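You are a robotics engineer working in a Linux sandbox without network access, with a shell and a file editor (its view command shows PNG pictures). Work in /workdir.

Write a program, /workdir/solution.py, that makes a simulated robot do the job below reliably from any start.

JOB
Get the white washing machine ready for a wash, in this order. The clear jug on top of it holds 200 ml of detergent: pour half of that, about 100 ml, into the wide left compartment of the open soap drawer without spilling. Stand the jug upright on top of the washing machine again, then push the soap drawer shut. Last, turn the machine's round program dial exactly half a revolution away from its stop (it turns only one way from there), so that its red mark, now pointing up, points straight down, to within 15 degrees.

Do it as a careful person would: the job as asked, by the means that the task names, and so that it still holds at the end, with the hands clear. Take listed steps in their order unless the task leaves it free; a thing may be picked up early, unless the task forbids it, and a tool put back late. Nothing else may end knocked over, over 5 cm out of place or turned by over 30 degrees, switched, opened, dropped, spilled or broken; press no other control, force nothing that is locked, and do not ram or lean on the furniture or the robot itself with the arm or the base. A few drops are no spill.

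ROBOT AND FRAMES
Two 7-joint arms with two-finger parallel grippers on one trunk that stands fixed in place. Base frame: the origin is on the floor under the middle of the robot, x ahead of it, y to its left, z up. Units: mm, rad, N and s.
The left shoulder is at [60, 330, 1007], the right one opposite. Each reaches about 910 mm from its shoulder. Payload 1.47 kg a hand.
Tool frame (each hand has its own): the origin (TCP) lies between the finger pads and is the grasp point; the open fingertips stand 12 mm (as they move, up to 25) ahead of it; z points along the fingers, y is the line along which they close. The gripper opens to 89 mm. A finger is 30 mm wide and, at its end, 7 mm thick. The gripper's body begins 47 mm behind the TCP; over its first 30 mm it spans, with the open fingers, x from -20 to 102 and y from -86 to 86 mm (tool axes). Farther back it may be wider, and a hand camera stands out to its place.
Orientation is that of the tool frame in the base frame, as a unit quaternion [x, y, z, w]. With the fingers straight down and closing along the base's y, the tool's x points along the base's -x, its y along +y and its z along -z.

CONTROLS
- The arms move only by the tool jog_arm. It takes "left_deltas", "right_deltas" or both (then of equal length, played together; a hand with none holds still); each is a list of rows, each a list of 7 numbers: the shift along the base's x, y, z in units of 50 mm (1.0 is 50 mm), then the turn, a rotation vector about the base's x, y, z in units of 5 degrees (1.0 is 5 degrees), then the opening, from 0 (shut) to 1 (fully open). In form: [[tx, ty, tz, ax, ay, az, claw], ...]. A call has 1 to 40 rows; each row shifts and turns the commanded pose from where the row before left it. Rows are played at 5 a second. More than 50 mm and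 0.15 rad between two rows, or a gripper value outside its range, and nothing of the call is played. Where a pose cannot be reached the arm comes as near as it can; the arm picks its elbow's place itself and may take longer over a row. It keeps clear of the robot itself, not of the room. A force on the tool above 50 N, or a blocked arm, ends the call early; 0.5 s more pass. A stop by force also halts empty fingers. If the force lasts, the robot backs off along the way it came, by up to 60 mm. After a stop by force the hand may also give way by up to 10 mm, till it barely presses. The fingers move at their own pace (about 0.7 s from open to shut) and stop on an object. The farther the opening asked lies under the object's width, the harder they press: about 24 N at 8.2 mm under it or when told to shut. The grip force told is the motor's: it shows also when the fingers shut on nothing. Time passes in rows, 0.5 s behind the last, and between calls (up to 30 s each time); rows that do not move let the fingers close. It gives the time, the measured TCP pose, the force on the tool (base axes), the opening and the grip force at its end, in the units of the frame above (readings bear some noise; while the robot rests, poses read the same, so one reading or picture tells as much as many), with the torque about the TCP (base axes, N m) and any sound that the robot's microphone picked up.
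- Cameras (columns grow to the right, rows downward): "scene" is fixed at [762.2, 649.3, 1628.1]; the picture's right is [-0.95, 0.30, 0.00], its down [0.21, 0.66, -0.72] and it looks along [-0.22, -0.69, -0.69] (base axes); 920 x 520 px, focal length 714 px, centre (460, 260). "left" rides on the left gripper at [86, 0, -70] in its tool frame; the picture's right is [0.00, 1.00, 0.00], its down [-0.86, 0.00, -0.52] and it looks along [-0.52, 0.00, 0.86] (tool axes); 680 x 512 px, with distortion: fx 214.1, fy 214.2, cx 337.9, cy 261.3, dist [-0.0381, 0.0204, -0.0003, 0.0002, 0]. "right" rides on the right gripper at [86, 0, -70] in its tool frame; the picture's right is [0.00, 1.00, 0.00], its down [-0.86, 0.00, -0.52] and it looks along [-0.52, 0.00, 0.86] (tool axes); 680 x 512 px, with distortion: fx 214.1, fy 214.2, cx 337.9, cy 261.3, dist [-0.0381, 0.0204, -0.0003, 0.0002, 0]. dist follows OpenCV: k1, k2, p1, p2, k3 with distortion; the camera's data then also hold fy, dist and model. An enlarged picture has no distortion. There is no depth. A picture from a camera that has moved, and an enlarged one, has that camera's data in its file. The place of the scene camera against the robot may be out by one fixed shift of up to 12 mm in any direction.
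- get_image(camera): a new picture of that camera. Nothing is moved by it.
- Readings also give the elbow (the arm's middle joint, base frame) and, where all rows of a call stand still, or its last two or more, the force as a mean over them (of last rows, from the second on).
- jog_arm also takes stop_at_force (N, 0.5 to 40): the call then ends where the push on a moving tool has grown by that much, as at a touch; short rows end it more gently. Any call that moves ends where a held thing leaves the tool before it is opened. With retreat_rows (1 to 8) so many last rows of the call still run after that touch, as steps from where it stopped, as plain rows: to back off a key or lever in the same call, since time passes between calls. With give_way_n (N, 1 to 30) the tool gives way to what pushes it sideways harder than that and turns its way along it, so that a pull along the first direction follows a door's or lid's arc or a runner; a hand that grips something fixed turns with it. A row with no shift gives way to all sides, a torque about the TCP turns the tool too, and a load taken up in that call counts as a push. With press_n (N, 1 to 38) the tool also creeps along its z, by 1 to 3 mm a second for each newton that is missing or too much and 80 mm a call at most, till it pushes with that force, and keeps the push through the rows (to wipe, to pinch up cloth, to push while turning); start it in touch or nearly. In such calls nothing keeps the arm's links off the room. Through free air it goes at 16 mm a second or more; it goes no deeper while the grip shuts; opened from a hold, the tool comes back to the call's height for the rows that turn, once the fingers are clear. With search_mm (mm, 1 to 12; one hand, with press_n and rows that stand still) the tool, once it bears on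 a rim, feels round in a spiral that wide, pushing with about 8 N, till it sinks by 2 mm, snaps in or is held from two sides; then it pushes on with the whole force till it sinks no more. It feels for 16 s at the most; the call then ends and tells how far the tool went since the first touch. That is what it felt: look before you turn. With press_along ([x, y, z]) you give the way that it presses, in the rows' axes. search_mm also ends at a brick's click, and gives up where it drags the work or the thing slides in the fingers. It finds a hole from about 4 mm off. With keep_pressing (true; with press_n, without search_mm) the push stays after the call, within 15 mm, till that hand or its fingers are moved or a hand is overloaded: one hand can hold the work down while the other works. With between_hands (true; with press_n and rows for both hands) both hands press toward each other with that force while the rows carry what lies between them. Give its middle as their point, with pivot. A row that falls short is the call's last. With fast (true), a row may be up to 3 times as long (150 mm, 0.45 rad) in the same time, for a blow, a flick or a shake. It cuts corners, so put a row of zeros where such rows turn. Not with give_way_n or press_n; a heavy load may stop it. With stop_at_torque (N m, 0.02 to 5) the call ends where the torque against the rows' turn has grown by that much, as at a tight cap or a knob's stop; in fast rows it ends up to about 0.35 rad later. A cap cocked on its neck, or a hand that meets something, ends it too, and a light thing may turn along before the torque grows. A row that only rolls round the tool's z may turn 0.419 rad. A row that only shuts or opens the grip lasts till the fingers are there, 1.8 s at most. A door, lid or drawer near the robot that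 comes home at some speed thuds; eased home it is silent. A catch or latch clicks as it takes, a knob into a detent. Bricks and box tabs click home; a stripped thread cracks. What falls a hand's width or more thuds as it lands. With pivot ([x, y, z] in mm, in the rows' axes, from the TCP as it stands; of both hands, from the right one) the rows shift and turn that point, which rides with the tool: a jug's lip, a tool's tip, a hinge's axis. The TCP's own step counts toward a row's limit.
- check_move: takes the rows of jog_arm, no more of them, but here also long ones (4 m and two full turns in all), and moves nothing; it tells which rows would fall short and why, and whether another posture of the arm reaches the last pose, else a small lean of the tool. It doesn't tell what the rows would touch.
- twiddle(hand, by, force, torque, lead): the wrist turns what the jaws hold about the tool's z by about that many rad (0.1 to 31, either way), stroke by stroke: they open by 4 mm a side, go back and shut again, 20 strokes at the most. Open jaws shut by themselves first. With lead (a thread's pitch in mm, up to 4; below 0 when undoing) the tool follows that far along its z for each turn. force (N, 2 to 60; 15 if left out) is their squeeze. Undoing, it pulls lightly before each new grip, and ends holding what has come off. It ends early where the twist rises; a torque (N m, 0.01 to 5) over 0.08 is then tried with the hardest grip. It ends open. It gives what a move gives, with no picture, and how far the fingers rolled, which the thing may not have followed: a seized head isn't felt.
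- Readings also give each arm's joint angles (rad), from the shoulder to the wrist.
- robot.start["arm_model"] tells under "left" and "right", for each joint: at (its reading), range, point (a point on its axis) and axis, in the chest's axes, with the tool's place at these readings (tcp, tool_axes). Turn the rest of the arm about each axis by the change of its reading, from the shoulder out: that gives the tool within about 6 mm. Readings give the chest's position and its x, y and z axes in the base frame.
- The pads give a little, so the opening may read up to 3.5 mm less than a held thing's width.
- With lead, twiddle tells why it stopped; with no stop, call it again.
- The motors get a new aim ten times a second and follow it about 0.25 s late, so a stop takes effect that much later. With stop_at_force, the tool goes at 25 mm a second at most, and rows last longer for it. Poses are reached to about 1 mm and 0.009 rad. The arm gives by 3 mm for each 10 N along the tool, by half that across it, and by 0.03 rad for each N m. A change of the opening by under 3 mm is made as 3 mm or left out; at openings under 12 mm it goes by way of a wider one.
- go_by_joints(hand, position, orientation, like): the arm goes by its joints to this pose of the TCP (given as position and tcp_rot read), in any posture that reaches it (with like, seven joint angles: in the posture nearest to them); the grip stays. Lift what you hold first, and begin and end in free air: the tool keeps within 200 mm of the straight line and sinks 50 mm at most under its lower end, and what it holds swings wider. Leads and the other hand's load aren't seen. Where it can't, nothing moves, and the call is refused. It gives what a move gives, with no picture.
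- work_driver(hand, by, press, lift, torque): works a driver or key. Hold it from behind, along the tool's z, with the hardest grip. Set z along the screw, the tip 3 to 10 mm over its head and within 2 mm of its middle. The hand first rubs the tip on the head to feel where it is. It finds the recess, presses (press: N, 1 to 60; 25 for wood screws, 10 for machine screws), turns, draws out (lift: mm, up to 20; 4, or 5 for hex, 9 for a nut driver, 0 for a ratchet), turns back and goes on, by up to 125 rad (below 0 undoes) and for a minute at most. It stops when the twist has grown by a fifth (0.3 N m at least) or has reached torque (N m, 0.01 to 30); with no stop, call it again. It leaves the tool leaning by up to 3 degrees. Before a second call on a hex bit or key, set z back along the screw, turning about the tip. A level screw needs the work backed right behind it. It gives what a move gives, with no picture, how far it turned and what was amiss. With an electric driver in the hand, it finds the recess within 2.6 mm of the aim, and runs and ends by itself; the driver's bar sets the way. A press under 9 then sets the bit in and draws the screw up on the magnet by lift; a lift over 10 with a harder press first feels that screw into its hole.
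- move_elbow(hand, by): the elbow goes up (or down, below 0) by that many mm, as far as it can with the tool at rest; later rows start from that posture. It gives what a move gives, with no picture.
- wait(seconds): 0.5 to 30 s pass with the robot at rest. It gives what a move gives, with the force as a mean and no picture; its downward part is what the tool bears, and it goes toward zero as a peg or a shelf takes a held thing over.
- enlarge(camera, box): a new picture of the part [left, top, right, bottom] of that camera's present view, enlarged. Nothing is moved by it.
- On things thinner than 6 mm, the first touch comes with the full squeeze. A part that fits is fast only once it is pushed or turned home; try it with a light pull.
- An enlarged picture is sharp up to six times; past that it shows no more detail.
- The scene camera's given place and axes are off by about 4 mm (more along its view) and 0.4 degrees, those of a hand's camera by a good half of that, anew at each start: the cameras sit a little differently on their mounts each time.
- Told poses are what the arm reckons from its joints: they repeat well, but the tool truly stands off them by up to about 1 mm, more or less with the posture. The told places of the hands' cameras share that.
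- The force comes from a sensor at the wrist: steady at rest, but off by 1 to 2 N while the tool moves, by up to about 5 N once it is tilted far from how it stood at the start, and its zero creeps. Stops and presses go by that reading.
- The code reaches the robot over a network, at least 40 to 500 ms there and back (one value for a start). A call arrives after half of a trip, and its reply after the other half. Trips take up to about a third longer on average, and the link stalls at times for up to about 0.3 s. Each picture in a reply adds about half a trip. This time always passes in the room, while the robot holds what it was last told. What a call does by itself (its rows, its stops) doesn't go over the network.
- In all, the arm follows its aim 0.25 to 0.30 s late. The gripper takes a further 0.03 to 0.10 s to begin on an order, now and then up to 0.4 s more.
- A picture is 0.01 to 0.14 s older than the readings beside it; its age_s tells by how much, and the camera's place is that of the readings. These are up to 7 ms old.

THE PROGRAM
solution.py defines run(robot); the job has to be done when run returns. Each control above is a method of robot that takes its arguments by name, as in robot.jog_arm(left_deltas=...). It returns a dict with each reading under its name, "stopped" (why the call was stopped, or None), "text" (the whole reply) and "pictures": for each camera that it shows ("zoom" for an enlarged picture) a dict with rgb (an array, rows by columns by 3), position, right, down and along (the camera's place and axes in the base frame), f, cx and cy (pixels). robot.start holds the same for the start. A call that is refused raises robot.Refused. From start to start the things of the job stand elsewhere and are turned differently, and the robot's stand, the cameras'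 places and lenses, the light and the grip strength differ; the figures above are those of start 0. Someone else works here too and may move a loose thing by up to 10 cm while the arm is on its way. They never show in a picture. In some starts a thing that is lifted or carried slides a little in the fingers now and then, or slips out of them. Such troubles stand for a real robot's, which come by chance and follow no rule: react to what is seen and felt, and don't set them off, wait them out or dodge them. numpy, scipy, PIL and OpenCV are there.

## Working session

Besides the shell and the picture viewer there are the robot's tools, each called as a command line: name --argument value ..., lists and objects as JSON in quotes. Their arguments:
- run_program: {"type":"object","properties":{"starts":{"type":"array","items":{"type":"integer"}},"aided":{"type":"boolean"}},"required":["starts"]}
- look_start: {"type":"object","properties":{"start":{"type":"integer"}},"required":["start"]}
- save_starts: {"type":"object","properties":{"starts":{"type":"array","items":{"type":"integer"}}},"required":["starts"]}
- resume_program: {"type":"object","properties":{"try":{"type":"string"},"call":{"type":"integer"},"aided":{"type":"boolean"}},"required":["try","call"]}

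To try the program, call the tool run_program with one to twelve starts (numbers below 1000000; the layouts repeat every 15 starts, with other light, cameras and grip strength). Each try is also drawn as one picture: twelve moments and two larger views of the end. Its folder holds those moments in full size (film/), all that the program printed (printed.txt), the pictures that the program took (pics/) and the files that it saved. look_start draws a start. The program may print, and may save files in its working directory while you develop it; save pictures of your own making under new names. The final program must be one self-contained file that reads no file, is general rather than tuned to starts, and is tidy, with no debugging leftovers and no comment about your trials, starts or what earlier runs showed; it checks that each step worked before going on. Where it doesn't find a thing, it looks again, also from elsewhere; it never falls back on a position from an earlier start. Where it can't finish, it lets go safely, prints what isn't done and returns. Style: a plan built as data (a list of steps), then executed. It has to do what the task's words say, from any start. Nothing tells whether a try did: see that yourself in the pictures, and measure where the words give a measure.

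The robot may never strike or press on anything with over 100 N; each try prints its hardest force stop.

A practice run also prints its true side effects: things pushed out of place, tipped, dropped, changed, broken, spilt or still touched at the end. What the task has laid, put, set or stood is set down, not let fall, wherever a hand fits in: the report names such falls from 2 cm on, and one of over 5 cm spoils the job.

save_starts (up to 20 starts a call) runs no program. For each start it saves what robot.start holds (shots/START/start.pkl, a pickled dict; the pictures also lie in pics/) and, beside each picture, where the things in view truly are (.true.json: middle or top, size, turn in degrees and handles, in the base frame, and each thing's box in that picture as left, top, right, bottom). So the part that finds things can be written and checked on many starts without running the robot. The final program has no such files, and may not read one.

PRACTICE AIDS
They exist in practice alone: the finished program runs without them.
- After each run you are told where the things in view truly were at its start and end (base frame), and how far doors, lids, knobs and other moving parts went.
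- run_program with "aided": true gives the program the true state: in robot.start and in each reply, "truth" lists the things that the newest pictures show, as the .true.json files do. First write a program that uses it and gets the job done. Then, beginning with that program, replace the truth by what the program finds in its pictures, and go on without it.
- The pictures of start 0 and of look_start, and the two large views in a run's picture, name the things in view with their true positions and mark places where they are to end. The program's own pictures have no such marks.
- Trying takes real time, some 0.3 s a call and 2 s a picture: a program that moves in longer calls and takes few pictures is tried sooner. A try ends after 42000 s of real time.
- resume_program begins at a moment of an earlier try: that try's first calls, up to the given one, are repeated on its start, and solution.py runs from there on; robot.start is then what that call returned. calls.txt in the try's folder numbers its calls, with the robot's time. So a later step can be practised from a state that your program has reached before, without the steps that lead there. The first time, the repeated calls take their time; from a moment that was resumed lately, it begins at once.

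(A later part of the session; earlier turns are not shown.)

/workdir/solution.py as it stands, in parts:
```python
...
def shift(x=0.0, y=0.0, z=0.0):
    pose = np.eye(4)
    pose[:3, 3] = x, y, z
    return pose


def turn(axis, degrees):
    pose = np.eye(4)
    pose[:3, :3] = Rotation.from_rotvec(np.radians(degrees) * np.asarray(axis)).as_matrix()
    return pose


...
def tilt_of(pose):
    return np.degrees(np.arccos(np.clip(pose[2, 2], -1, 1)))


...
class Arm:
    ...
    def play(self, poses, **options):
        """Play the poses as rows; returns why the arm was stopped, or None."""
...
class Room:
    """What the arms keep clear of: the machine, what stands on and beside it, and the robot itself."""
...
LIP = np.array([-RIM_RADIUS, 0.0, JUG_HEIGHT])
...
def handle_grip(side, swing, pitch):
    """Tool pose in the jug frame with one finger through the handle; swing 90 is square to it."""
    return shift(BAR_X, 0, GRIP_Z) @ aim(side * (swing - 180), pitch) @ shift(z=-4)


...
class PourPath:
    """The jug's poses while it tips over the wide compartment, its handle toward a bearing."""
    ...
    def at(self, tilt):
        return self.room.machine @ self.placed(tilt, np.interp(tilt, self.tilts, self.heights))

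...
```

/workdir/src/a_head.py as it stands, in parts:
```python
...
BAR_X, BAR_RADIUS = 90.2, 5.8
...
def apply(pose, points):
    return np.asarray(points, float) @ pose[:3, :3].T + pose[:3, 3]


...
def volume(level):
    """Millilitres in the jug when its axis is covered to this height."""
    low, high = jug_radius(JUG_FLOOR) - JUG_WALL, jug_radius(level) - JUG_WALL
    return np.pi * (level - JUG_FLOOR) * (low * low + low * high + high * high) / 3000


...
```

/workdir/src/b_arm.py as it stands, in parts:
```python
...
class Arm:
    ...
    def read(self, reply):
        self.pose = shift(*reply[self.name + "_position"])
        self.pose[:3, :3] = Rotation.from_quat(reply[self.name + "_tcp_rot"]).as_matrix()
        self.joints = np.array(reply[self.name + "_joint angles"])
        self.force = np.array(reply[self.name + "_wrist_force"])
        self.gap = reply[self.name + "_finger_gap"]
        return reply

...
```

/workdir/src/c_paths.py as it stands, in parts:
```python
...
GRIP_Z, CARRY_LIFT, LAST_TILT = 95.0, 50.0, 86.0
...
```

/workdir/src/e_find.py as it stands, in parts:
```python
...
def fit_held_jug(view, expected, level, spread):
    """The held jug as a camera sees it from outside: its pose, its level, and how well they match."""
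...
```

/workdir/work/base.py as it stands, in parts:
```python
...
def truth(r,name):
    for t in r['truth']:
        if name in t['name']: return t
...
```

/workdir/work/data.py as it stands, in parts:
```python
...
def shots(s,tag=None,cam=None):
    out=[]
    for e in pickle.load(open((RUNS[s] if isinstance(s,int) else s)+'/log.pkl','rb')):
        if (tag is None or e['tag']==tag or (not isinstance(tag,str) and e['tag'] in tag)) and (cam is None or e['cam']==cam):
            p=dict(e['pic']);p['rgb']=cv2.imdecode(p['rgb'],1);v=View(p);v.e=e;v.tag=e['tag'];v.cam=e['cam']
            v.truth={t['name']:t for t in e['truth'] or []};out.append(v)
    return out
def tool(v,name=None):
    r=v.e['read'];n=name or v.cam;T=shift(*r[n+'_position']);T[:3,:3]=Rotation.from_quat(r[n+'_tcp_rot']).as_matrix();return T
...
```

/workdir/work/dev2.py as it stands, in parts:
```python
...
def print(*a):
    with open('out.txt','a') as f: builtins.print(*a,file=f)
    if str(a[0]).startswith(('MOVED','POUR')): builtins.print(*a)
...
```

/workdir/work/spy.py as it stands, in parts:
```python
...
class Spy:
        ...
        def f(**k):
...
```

View /tmp/t.png

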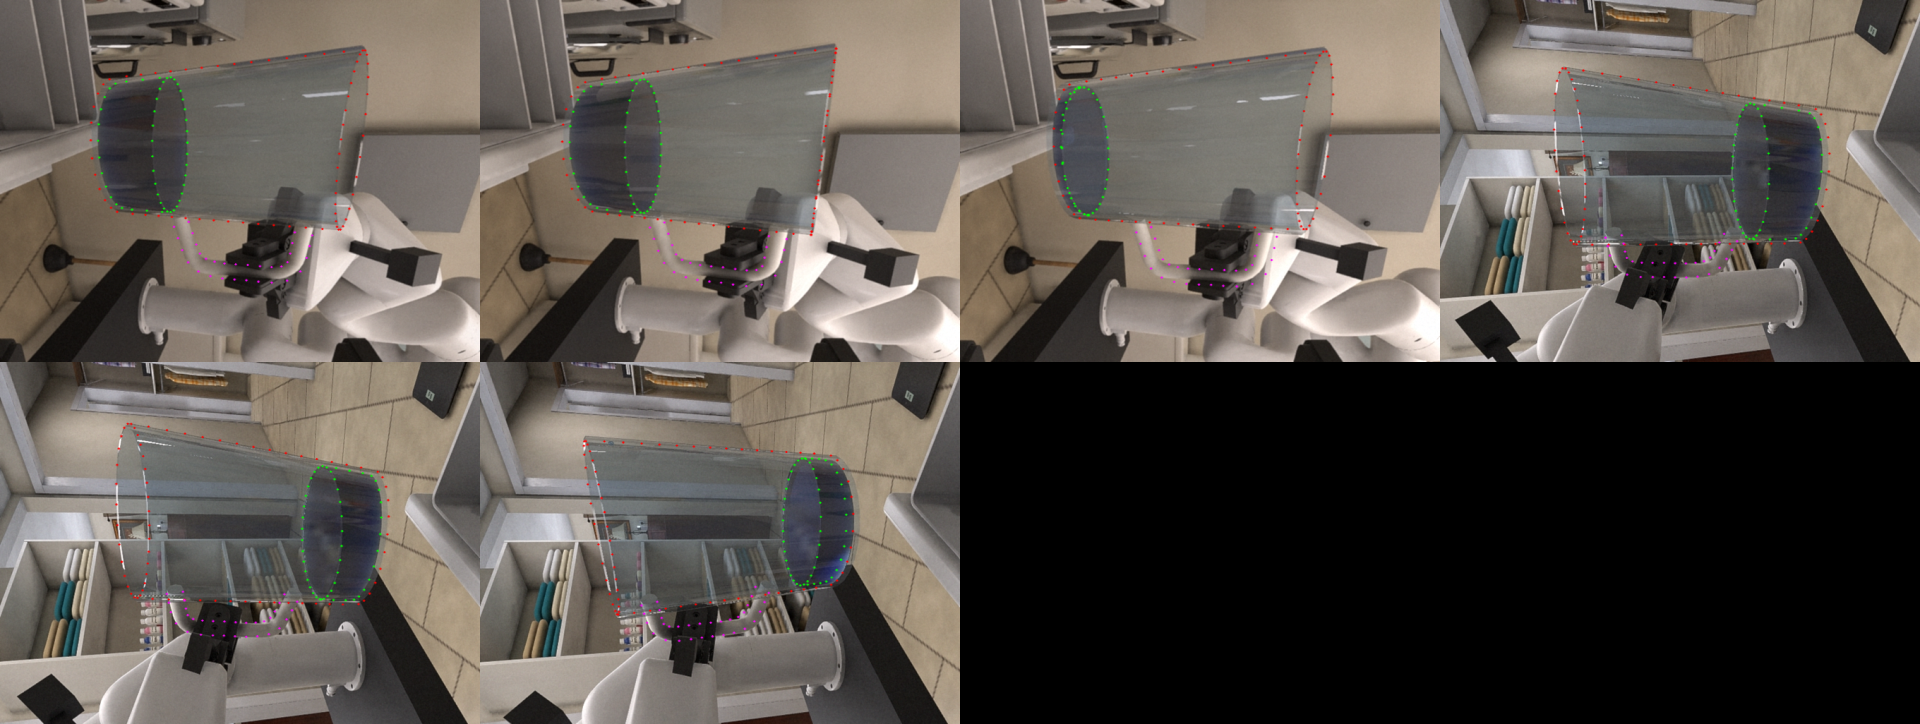

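```bash
cd /workdir && for r in 006_start0 008_start0 009_start0 010_start0; do echo "== $r"; ls runs/$r; cat runs/$r/printed.txt runs/$r/out.txt 2>/dev/null | cut -c1-170 | grep -iE 'tilt|pour|ml' | head -24; done
```

```text
== 006_start0
calls.txt
film
film.png
pics
printed.txt
solution.py
== 008_start0
calls.txt
film
film.png
pics
printed.txt
solution.py
== 009_start0
calls.txt
film
film.png
log.pkl
pics
printed.txt
solution.py
    print(f"{tag:9s} t={robot.last['time_s']:.0f} centre off {d.round(0)} tilt {t['tilt']}/{tilt_of(nom):.1f} yaw {t['yaw']}/{yaw_of(nom):.0f} gap {a.gap} F {a.force} q {
== 010_start0
calls.txt
film
film.png
log.pkl
pics
printed.txt
solution.py
open      t=40 centre off [ 0. -0. -0.] tilt 0/0.2 yaw -177.0/-177 gap 36.5 F [ 1.3  0.8 -3.6] q [ 0.39  0.96 -0.38  1.18  1.8   1.37 -2.05]
shut      t=44 centre off [ 2. -1. -1.] tilt 0/0.6 yaw -178.0/-177 gap 11.6 F [-0.1  0.2 -1.4] q [ 0.39  0.96 -0.38  1.18  1.8   1.37 -2.06]
lifted    t=47 centre off [ 2. -0. -2.] tilt 2/0.7 yaw -177.0/-177 gap 11.6 F [ 1.2  1.  -6.9] q [ 0.41  0.91 -0.42  1.15  1.78  1.39 -1.96]
up0       t=53 centre off [ 2. -2. -7.] tilt 7/0.2 yaw -176.0/180 gap 11.6 F [ 1.   1.  -6.4] q [ 0.87 -0.13 -0.2   2.51  2.11  0.84 -2.51]
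up0b      t=91 centre off [ 4. -2. -7.] tilt 7/0.3 yaw -176.0/180 gap 11.6 F [ 1.   0.8 -6.6] q [ 0.86 -0.13 -0.18  2.51  2.11  0.84 -2.52]
t58       t=98 centre off [ 3. -3. -7.] tilt 61/58.1 yaw -172.0/179 gap 11.6 F [ 0.9  1.1 -7.1] q [ 0.79  0.06 -0.27  2.34  1.72  1.1  -1.33]
tmax      t=110 centre off [ 2. -3. -7.] tilt 79/76.3 yaw -171.0/-179 gap 11.6 F [ 0.8  1.2 -7.2] q [ 0.8   0.24 -0.39  2.18  1.67  1.31 -1.01]
up1       t=122 centre off [ 3. -3. -6.] tilt 8/0.2 yaw -178.0/180 gap 11.6 F [ 1.   1.  -6.2] q [ 0.88 -0.13 -0.21  2.52  2.11  0.84 -2.51]
POUR 76 ml 62.95918367346939 1.022446942846964
t58       t=166 centre off [ 2. -4. -7.] tilt 61/58.1 yaw -176.0/-180 gap 11.6 F [ 1.1  0.9 -6.7] q [ 0.8   0.07 -0.29  2.33  1.71  1.11 -1.33]
tmax      t=180 centre off [ 1. -3. -7.] tilt 82/79.2 yaw -170.0/178 gap 11.6 F [ 1.   1.2 -6.7] q [ 0.8   0.27 -0.4   2.15  1.66  1.33 -0.95]
up1       t=191 centre off [ 2. -4. -6.] tilt 8/0.2 yaw -178.0/-180 gap 11.6 F [ 1.2  0.9 -5.8] q [ 0.89 -0.13 -0.22  2.52  2.1   0.84 -2.52]
POUR 79 ml 97.04081632653049 1.994369416907354
back      t=235 centre off [ 4. -4. -8.] tilt 7/0.2 yaw -175.0/-177 gap 11.6 F [ 1.3  0.8 -6. ] q [ 0.42  0.9  -0.43  1.17  1.79  1.39 -1.97]
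down      t=239 centre off [ 2. -4. -7.] tilt 7/0.2 yaw -175.0/-177 gap 11.6 F [ 1.5  1.  -4.4] q [ 0.4   0.96 -0.4   1.16  1.8   1.39 -2.03]
free      t=242 centre off [  4.  -2. -13.] tilt 0/0.1 yaw 177.0/-177 gap 35.9 F [ 1.1  1.  -3.9] q [ 0.4   0.96 -0.4   1.16  1.8   1.39 -2.03]
```

View /workdir/runs/016_start0/film.png

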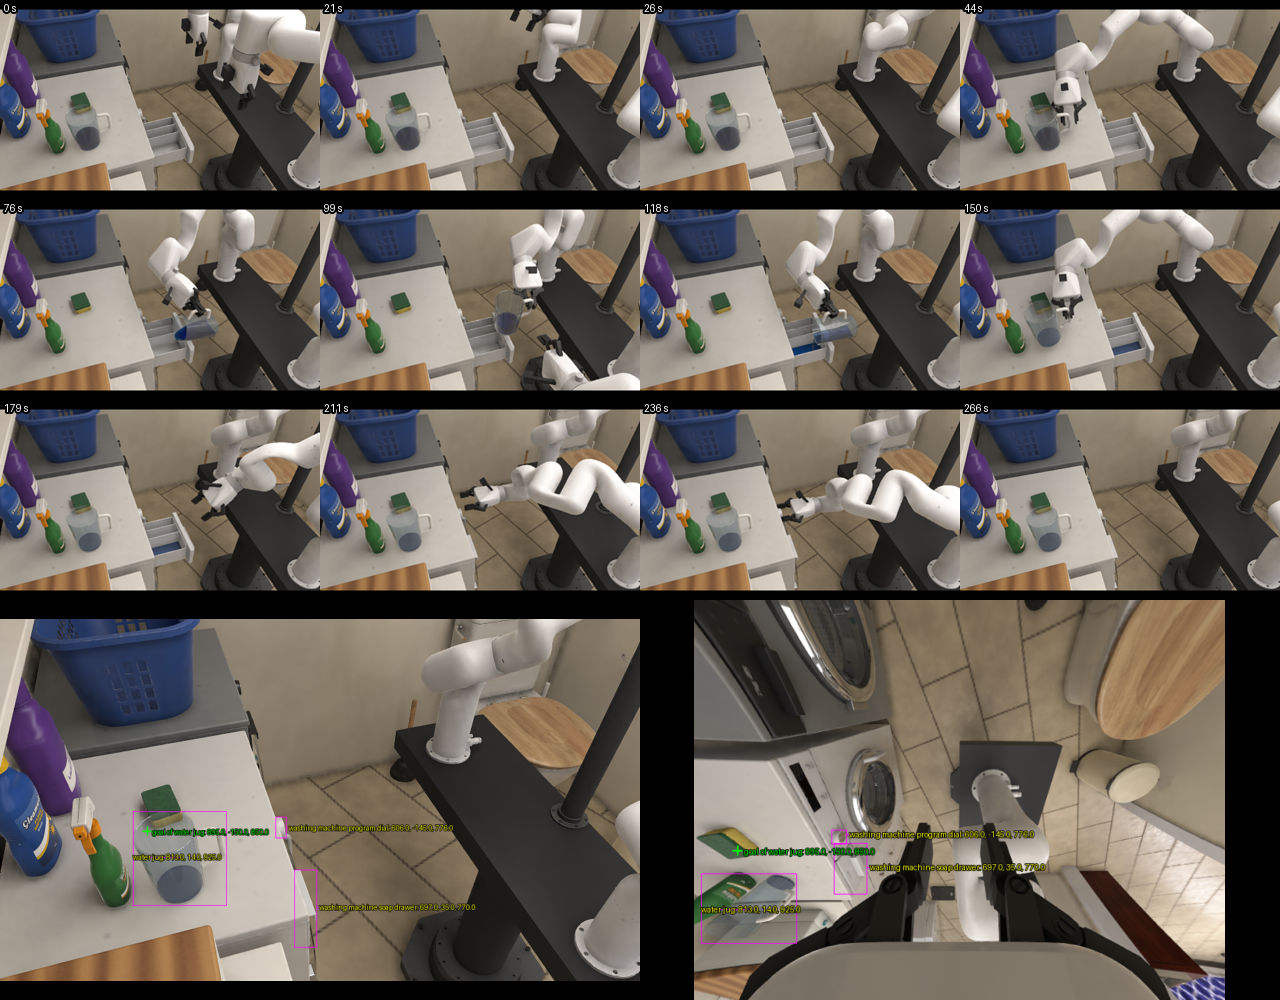

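```bash
cd /workdir && cat > work/v3.py <<'E'
exec(open('/workdir/work/data.py').read())
for r in sys.argv[1:]:
    V=shots('/workdir/runs/'+r,'look_at_level');g0=V[0].e['extra']['grip']
    for v in V:
        e=v.e['extra'];T=tool(v,e['holder']);J=T@np.linalg.inv(e['grip']);f=fit_held_jug(v,J,e['level'],4 if v.cam!='scene' else 7)
        N=T@np.linalg.inv(g0);rv=lambda A,B:np.degrees(Rotation.from_matrix((np.linalg.inv(A)@B)[:3,:3]).as_rotvec()).round(1)
        print(r,v.e['n'],v.cam,'seen vs first grip',rv(N,f.pose),'used grip vs first',rv(N,J),'bar',apply(np.linalg.inv(N)@f.pose,(BAR_X,0,GRIP_Z)).round(0),round(volume(f.level)),round(f.quality,2),v.truth['water jug']['tilt'],v.e['read'][e['holder']+'_finger_gap'],v.e['read'][e['holder']+'_grip_force'])
E
python work/v3.py 016_start0 016_start7; ls runs/016_start0/film; sed -n 30,48p runs/016_start0/calls.txt
```

```text
016_start0 29 scene seen vs first grip [0.7 0.  0.3] used grip vs first [-0.  0.  0.] bar [ 87. -10.  91.] 208 0.54 2 11.6 23.9
016_start0 31 left seen vs first grip [ 1.1 -0.9 -1.6] used grip vs first [-0.  0.  0.] bar [89. -6. 94.] 201 0.69 2 11.6 23.5
016_start0 38 scene seen vs first grip [ 6.9 -1.3  3.1] used grip vs first [ 0. -0.  0.] bar [ 86. -12.  90.] 208 0.48 7 11.6 24.1
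016_start0 40 left seen vs first grip [ 7.5 -1.9 -0.7] used grip vs first [0. 0. 0.] bar [ 89. -10.  92.] 196 0.7 7 11.6 24.0
016_start0 47 scene seen vs first grip [ 7.3 -1.7 -0.4] used grip vs first [ 7.4 -1.1 -0.4] bar [ 91. -10.  85.] 4 0.49 1 11.6 23.8
016_start0 49 left seen vs first grip [ 5.9 -2.5 -4.9] used grip vs first [ 7.4 -1.1 -0.4] bar [89. -9. 95.] 9 0.51 1 11.6 24.2
016_start7 29 scene seen vs first grip [ 2.8 -2.   1.6] used grip vs first [ 0.  0. -0.] bar [94.  5. 99.] 214 0.54 4 11.6 28.0
016_start7 31 right seen vs first grip [ 4.4 -2.   0.5] used grip vs first [ 0.  0. -0.] bar [92. -3. 91.] 203 0.56 4 11.6 28.0
016_start7 38 scene seen vs first grip [ 8.9 -4.2  1.7] used grip vs first [ 4.1 -1.   0.6] bar [96.  8. 88.] 149 0.52 6 11.6 27.8
016_start7 40 right seen vs first grip [11.  -3.5  1.9] used grip vs first [ 4.1 -1.   0.6] bar [91. -6. 89.] 159 0.53 6 11.6 28.0
016_start7 47 scene seen vs first grip [ 6.2 -3.4 -1.4] used grip vs first [11.  -2.5  1.9] bar [ 94.  -2. 103.] 77 0.51 5 11.6 28.6
016_start7 49 right seen vs first grip [ 6.6 -1.8  3.6] used grip vs first [11.  -2.5  1.9] bar [96. -7. 90.] 89 0.41 5 11.6 27.3
00_0s.png
01_21s.png
02_26s.png
03_44s.png
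04_76s.png
05_99s.png
06_118s.png
07_150s.png
08_179s.png
09_211s.png
10_236s.png
11_266s.png
30 62.5 s jog_arm
31 63.0 s enlarge
32 66.8 s jog_arm
33 75.8 s jog_arm
34 78.8 s jog_arm
35 83.8 s wait
36 93.0 s jog_arm
37 94.6 s jog_arm
38 95.0 s enlarge
39 99.0 s jog_arm
40 99.4 s enlarge
41 103.4 s jog_arm
42 112.3 s jog_arm
43 118.3 s jog_arm
44 123.2 s wait
45 132.2 s jog_arm
46 134.9 s jog_arm
47 135.4 s enlarge
48 139.3 s jog_arm
```

```bash
cd /workdir && python - <<'E'
from PIL import Image
ims=[Image.open(f'runs/016_start0/film/{n}.png') for n in ('04_76s','05_99s','06_118s','07_150s')]
print(ims[0].size)
w,h=ims[0].size
S=Image.new('RGB',(1600,1200))
for i,im in enumerate(ims): S.paste(im.crop((int(w*.40),int(h*.42),int(w*.74),int(h*.42)+int(w*.34*.75))).resize((800,600),Image.LANCZOS),(i%2*800,i//2*600))
S.save('/tmp/t.png')
E
```

```text
(640, 400)
```

View /tmp/t.png

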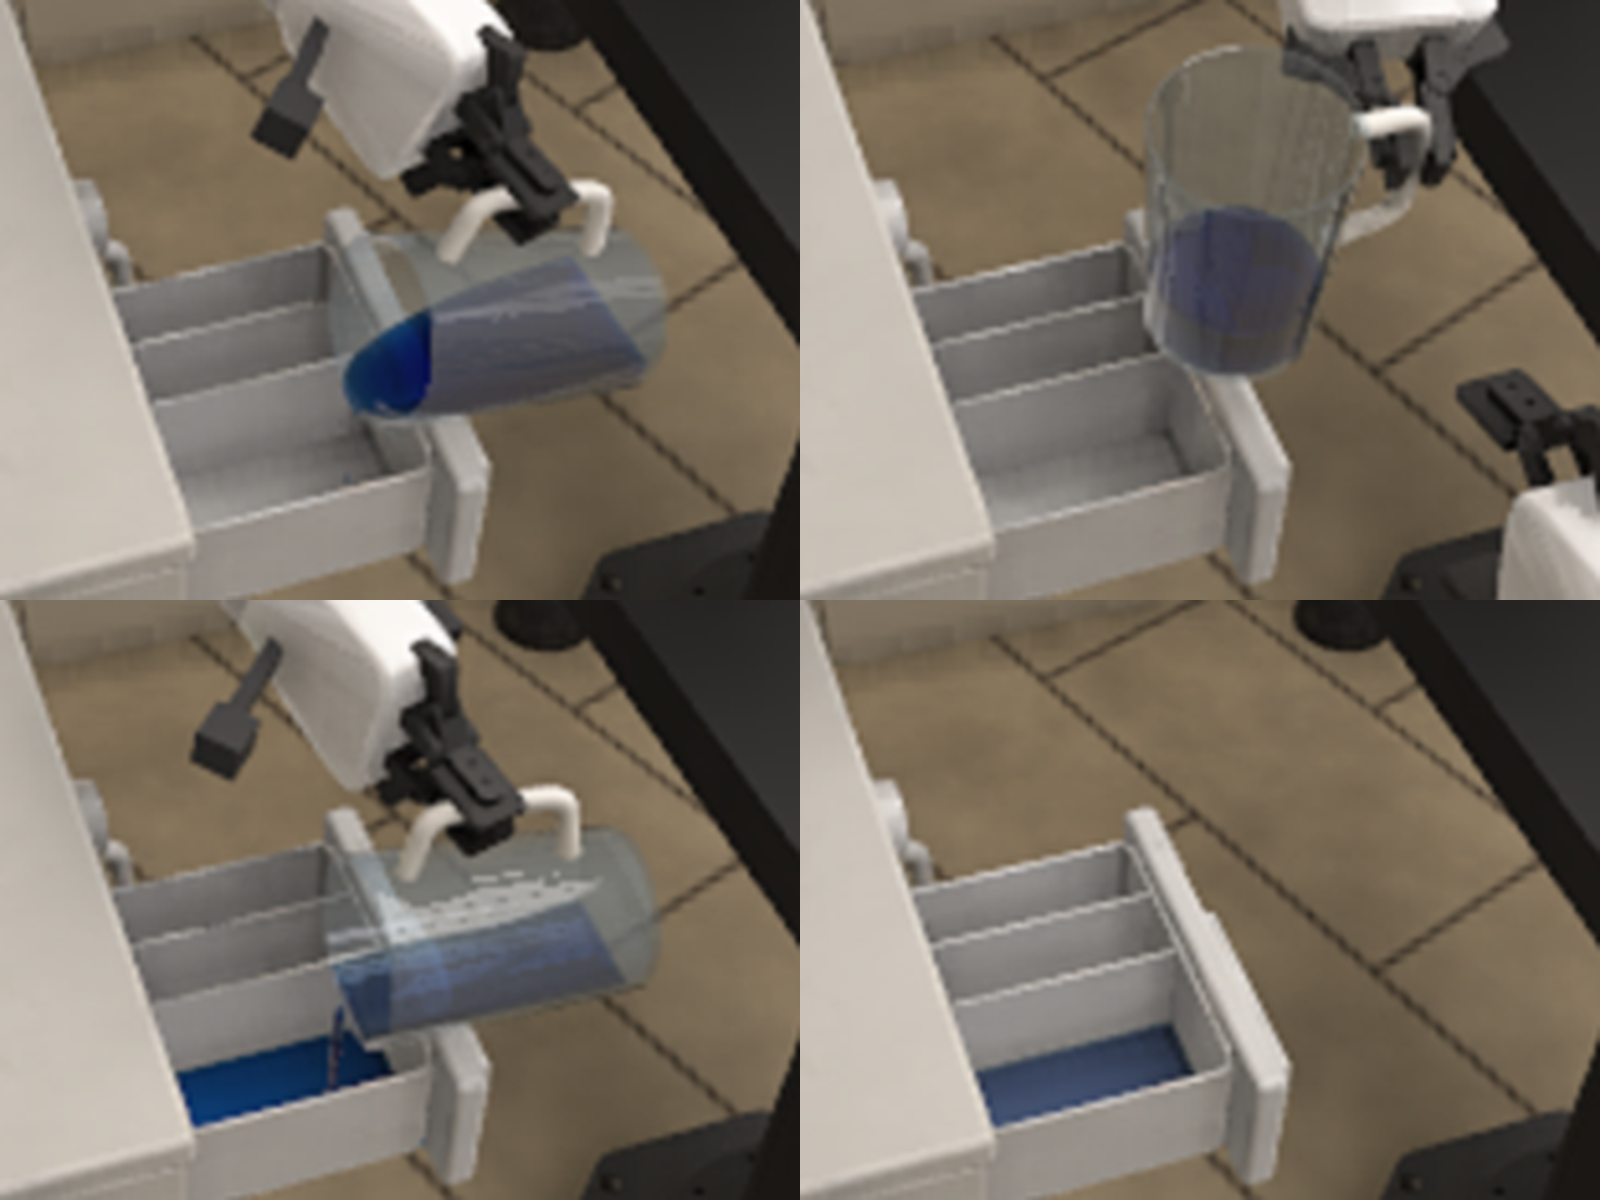

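```bash
cd /workdir && cat src/{a_head,b_arm,c_paths,d_view,e_find}.py > solution.py && cat >> solution.py <<'E'
def run(robot):
    np.set_printoptions(precision=2,suppress=True,legacy='1.25')
    r=robot.start
    T=shift(*r['right_position']);T[:3,:3]=Rotation.from_quat(r['right_tcp_rot']).as_matrix()
    J=T@np.linalg.inv(handle_grip(1,80,24));print('reckoned tilt',tilt_of(J),apply(J,LIP),r['right_joint angles'],r['right_finger_gap'])
    for i in range(6):
        p=robot.enlarge(camera='scene',box=[370,230,660,440])
        print([(t['centre'],t['tilt'],t['yaw']) for t in p['truth'] if t['name']=='water jug'],end=' ')
        w=robot.wait(seconds=3);print(w['time_s'],w['right_mean force'])
E
```

```text
(no output)
```

resume_program --try "016_start0" --call 34 --aided true

```text
start 0: the program ran to its end; ended at 107 s after 12 calls; force stops 0; side effects: jug tipped; jug is still touched; picture: runs/017_start0/film.png
truly, at the start (base frame, mm): water jug middle [816.0, 8.0, 925.0], turned -177.0 degrees; washing machine soap drawer middle [537.0, 35.0, 770.0], slid to 160.0 (shut 0.0, open 200.0); washing machine top top [895.0, -150.0, 850.0], turned -90.0 degrees; washing machine program dial middle [606.0, -145.0, 776.0], turned to 0.0 degrees (shut 0.0, open 315.0); washing machine power button middle [614.0, -300.0, 760.0], slid to -0.0 (shut 0.0, open 2.0)
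truly, at the end (base frame, mm): water jug middle [428.0, 85.0, 903.0], turned -177.0 degrees; washing machine soap drawer middle [537.0, 35.0, 770.0], slid to 160.0 (shut 0.0, open 200.0); washing machine top top [895.0, -150.0, 850.0], turned -90.0 degrees; washing machine program dial middle [606.0, -145.0, 776.0], turned to 0.0 degrees (shut 0.0, open 315.0); towel warmer button middle [782.0, 300.0, 868.0], slid to -0.0 (shut 0.0, open 3.0)
truly, parts that move: washing machine soap drawer slides from 0 (shut) to 200 (open) mm: 160 at the start, 160 to 160 on the way, 160 at the end; washing machine program dial turns from 0 (shut) to 315 (open) degrees: 0 at the start, 0 to 0 on the way, 0 at the end; washing machine power button slides from 0 (shut) to 2 (open) mm: -0 at the start, -0 to -0 on the way, -0 at the end; small spray bottle trigger turns from 0 (shut) to 20 (open) degrees: -0 at the start, -0 to -0 on the way, -0 at the end; towel warmer button slides from 0 (shut) to 3 (open) mm: -0 at the start, -0 to -0 on the way, -0 at the end; washing machine start button slides from 0 (shut) to 2 (open) mm: -0 at the start, -0 to -0 on the way, -0 at the end; towel warmer lid turns from 0 (shut) to 95 (open) degrees: -0 at the start, -0 to -0 on the way, -0 at the end
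reckoned tilt 76.68619763308531 [524.3   80.46 848.74] [0.08, 0.353, 0.372, 2.004, 1.326, 1.269, -0.867] 11.6
[([428.0, 85.0, 903.0], 78, -177.0)] 83.5 [0.99, 1.47, -7.59]
[([428.0, 85.0, 903.0], 78, -177.0)] 88.1 [0.93, 1.45, -7.59]
[([428.0, 85.0, 903.0], 78, -177.0)] 92.8 [0.93, 1.43, -7.61]
[([428.0, 85.0, 903.0], 78, -177.0)] 97.3 [0.92, 1.41, -7.59]
[([428.0, 85.0, 903.0], 78, -177.0)] 101.9 [0.92, 1.39, -7.58]
[([428.0, 85.0, 903.0], 78, -177.0)] 106.5 [0.94, 1.39, -7.6]
```

```bash
cd /workdir && ls runs/017_start0/pics | tail -20 && python - <<'E'
from PIL import Image
import glob
f=sorted(glob.glob('runs/017_start0/pics/*zoom*.png'))
print(f)
S=Image.new('RGB',(1840,520))
S.paste(Image.open(f[-6]),(0,0));S.paste(Image.open(f[-1]),(920,0));S.save('/tmp/t.png')
E
```

```text
046_zoom.json
046_zoom.png
049_zoom.json
049_zoom.png
051_zoom.json
051_zoom.png
054_zoom.json
054_zoom.png
057_zoom.json
057_zoom.png
059_zoom.json
059_zoom.png
['runs/017_start0/pics/046_zoom.png', 'runs/017_start0/pics/049_zoom.png', 'runs/017_start0/pics/051_zoom.png', 'runs/017_start0/pics/054_zoom.png', 'runs/017_start0/pics/057_zoom.png', 'runs/017_start0/pics/059_zoom.png']
```

View /tmp/t.png

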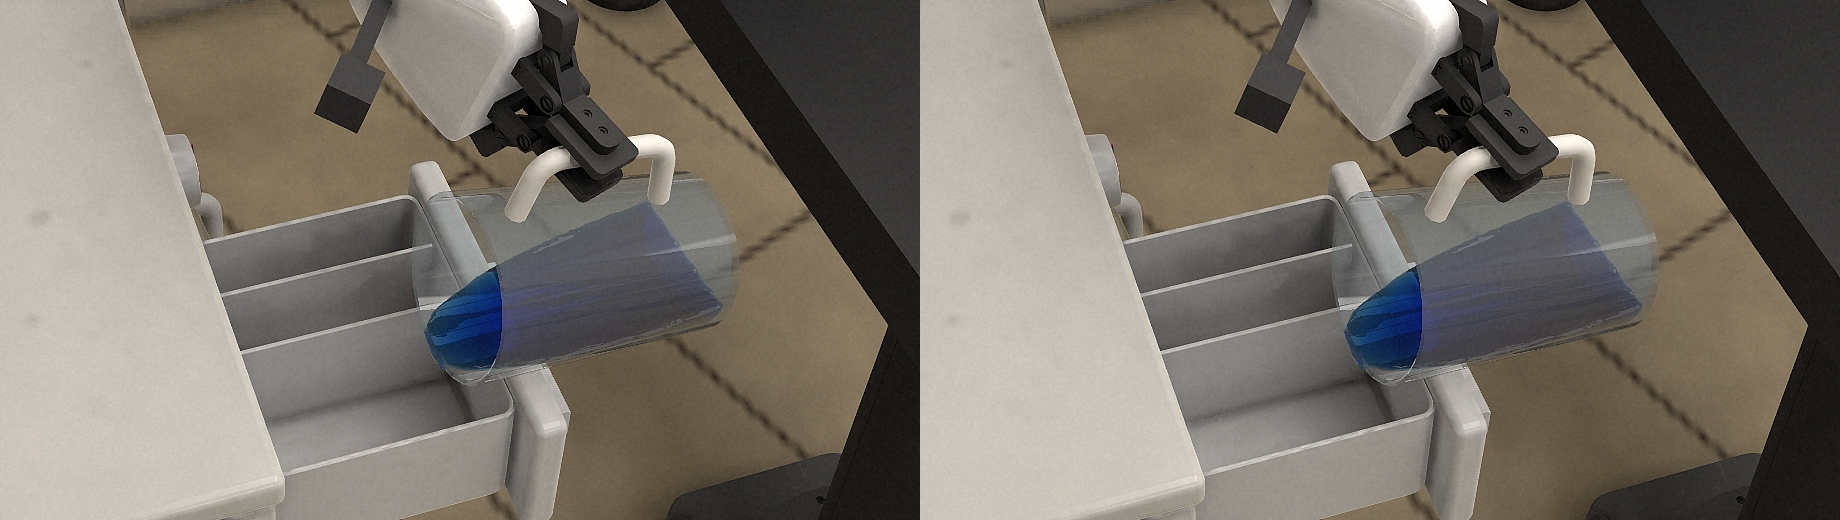

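```bash
cd /workdir && cat > work/exp_base.py <<'E'
np.set_printoptions(precision=2,suppress=True,legacy='1.25',linewidth=200)
def note(*a):
    with open('out.txt','a') as f: print(*a,file=f)
class Mini(Arm):
    def __init__(s,robot,name):
        s.robot,s.name=robot,name;s.read(robot.start);s.goal,s.opening,s.clicks=s.pose,0.0,0
class Rig:
    def __init__(s,robot,name,machine,slide,bearing,side):
        s.robot=robot;s.a=Mini(robot,name);s.grip=handle_grip(side,80,24);s.pour=PourPath(Room(machine,slide),bearing);s.n=name
    def go(s,tilts): s.a.play([s.pour.at(t)@s.grip for t in tilts])
    def tilt(s): return tilt_of(s.a.pose@np.linalg.inv(s.grip))
    def w(s,sec=0.5):
        r=s.a.read(s.robot.wait(seconds=sec));s.t=r['time_s'];s.T=r[s.n+'_wrist_torque'];return r[s.n+'_mean force'][2]
    def shot(s,box=(370,230,660,440)):
        p=s.robot.enlarge(camera='scene',box=list(box));return [t['tilt'] for t in p['truth'] if t['name']=='water jug']
E
cat src/{a_head,b_arm,c_paths,d_view,e_find}.py work/exp_base.py > solution.py && cat >> solution.py <<'E'
def run(robot):
    g=Rig(robot,'right',shift(612.1,-150.1)@turn(Z,-0.5),159.5,180,1)
    w0=g.w(2);t=76.4
    for k in range(16):
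        t+=0.5;g.go([t]);W=[]
        for i in range(6): W.append((g.w()-w0)/0.0098)
        note(f"t {g.t:.1f} cmd {t:.1f} reck {g.tilt():.1f}",np.round(W),g.T,g.shot())
E
```

```text
(no output)
```

resume_program --try "016_start0" --call 34 --aided true

```text
start 0: the program ran to its end; ended at 249 s after 129 calls; force stops 0; side effects: jug tipped; jug is still touched; picture: runs/018_start0/film.png
truly, at the start (base frame, mm): water jug middle [816.0, 8.0, 925.0], turned -177.0 degrees; washing machine soap drawer middle [537.0, 35.0, 770.0], slid to 160.0 (shut 0.0, open 200.0); washing machine top top [895.0, -150.0, 850.0], turned -90.0 degrees; washing machine program dial middle [606.0, -145.0, 776.0], turned to 0.0 degrees (shut 0.0, open 315.0); washing machine power button middle [614.0, -300.0, 760.0], slid to -0.0 (shut 0.0, open 2.0)
truly, at the end (base frame, mm): water jug middle [437.0, 85.0, 904.0], turned -168.0 degrees; washing machine soap drawer middle [537.0, 35.0, 770.0], slid to 160.0 (shut 0.0, open 200.0); washing machine top top [895.0, -150.0, 850.0], turned -90.0 degrees; washing machine program dial middle [606.0, -145.0, 776.0], turned to 0.0 degrees (shut 0.0, open 315.0)
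truly, parts that move: washing machine soap drawer slides from 0 (shut) to 200 (open) mm: 160 at the start, 160 to 160 on the way, 160 at the end; washing machine program dial turns from 0 (shut) to 315 (open) degrees: 0 at the start, 0 to 0 on the way, 0 at the end; washing machine power button slides from 0 (shut) to 2 (open) mm: -0 at the start, -0 to -0 on the way, -0 at the end
```

```bash
cd /workdir && cat runs/018_start0/out.txt && python - <<'E'
from PIL import Image
import glob
f=sorted(glob.glob('runs/018_start0/pics/*zoom*.png'))[-16:]
S=Image.new('RGB',(1840,1120))
for i,n in enumerate(f): S.paste(Image.open(n).crop((300,150,760,430)),(i%4*460,i//4*280))
S.save('/tmp/t.png')
E
```

```text
t 91.6 cmd 76.9 reck 76.8 [-8. -6. -9. -8. -9. -9.] [0.49, 0.21, 0.24] [79]
t 101.9 cmd 77.4 reck 77.4 [-6. -3. -3. -2. -4. -3.] [0.49, 0.2, 0.2] [79]
t 112.4 cmd 77.9 reck 77.7 [-10. -12. -13. -14. -12. -12.] [0.5, 0.19, 0.17] [79]
t 122.8 cmd 78.4 reck 78.2 [30. 53. 64. 61. 62. 63.] [0.51, 0.22, 0.17] [80]
t 133.3 cmd 78.9 reck 78.6 [61. 60. 58. 60. 60. 62.] [0.5, 0.21, 0.17] [80]
t 143.7 cmd 79.4 reck 79.2 [62. 60. 61. 60. 59. 59.] [0.49, 0.21, 0.21] [81]
t 154.1 cmd 79.9 reck 79.7 [54. 55. 54. 55. 54. 54.] [0.51, 0.21, 0.19] [81]
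t 164.6 cmd 80.4 reck 80.2 [51. 49. 47. 47. 47. 45.] [0.51, 0.22, 0.19] [82]
t 175.0 cmd 80.9 reck 80.6 [52. 54. 55. 56. 56. 54.] [0.51, 0.2, 0.17] [82]
t 185.4 cmd 81.4 reck 81.4 [63. 62. 61. 60. 63. 60.] [0.51, 0.22, 0.22] [83]
t 195.9 cmd 81.9 reck 81.8 [59. 59. 59. 60. 60. 61.] [0.5, 0.21, 0.22] [84]
t 206.4 cmd 82.4 reck 82.3 [67. 66. 66. 68. 66. 66.] [0.51, 0.2, 0.22] [84]
t 216.9 cmd 82.9 reck 82.6 [56. 57. 50. 50. 48. 49.] [0.52, 0.2, 0.22] [84]
t 227.4 cmd 83.4 reck 83.3 [53. 50. 52. 48. 49. 50.] [0.51, 0.2, 0.21] [85]
t 237.8 cmd 83.9 reck 83.9 [55. 54. 53. 53. 51. 52.] [0.54, 0.21, 0.23] [86]
t 248.1 cmd 84.4 reck 84.2 [ 88. 104. 109. 110. 111. 110.] [0.52, 0.24, 0.22] [86]
```

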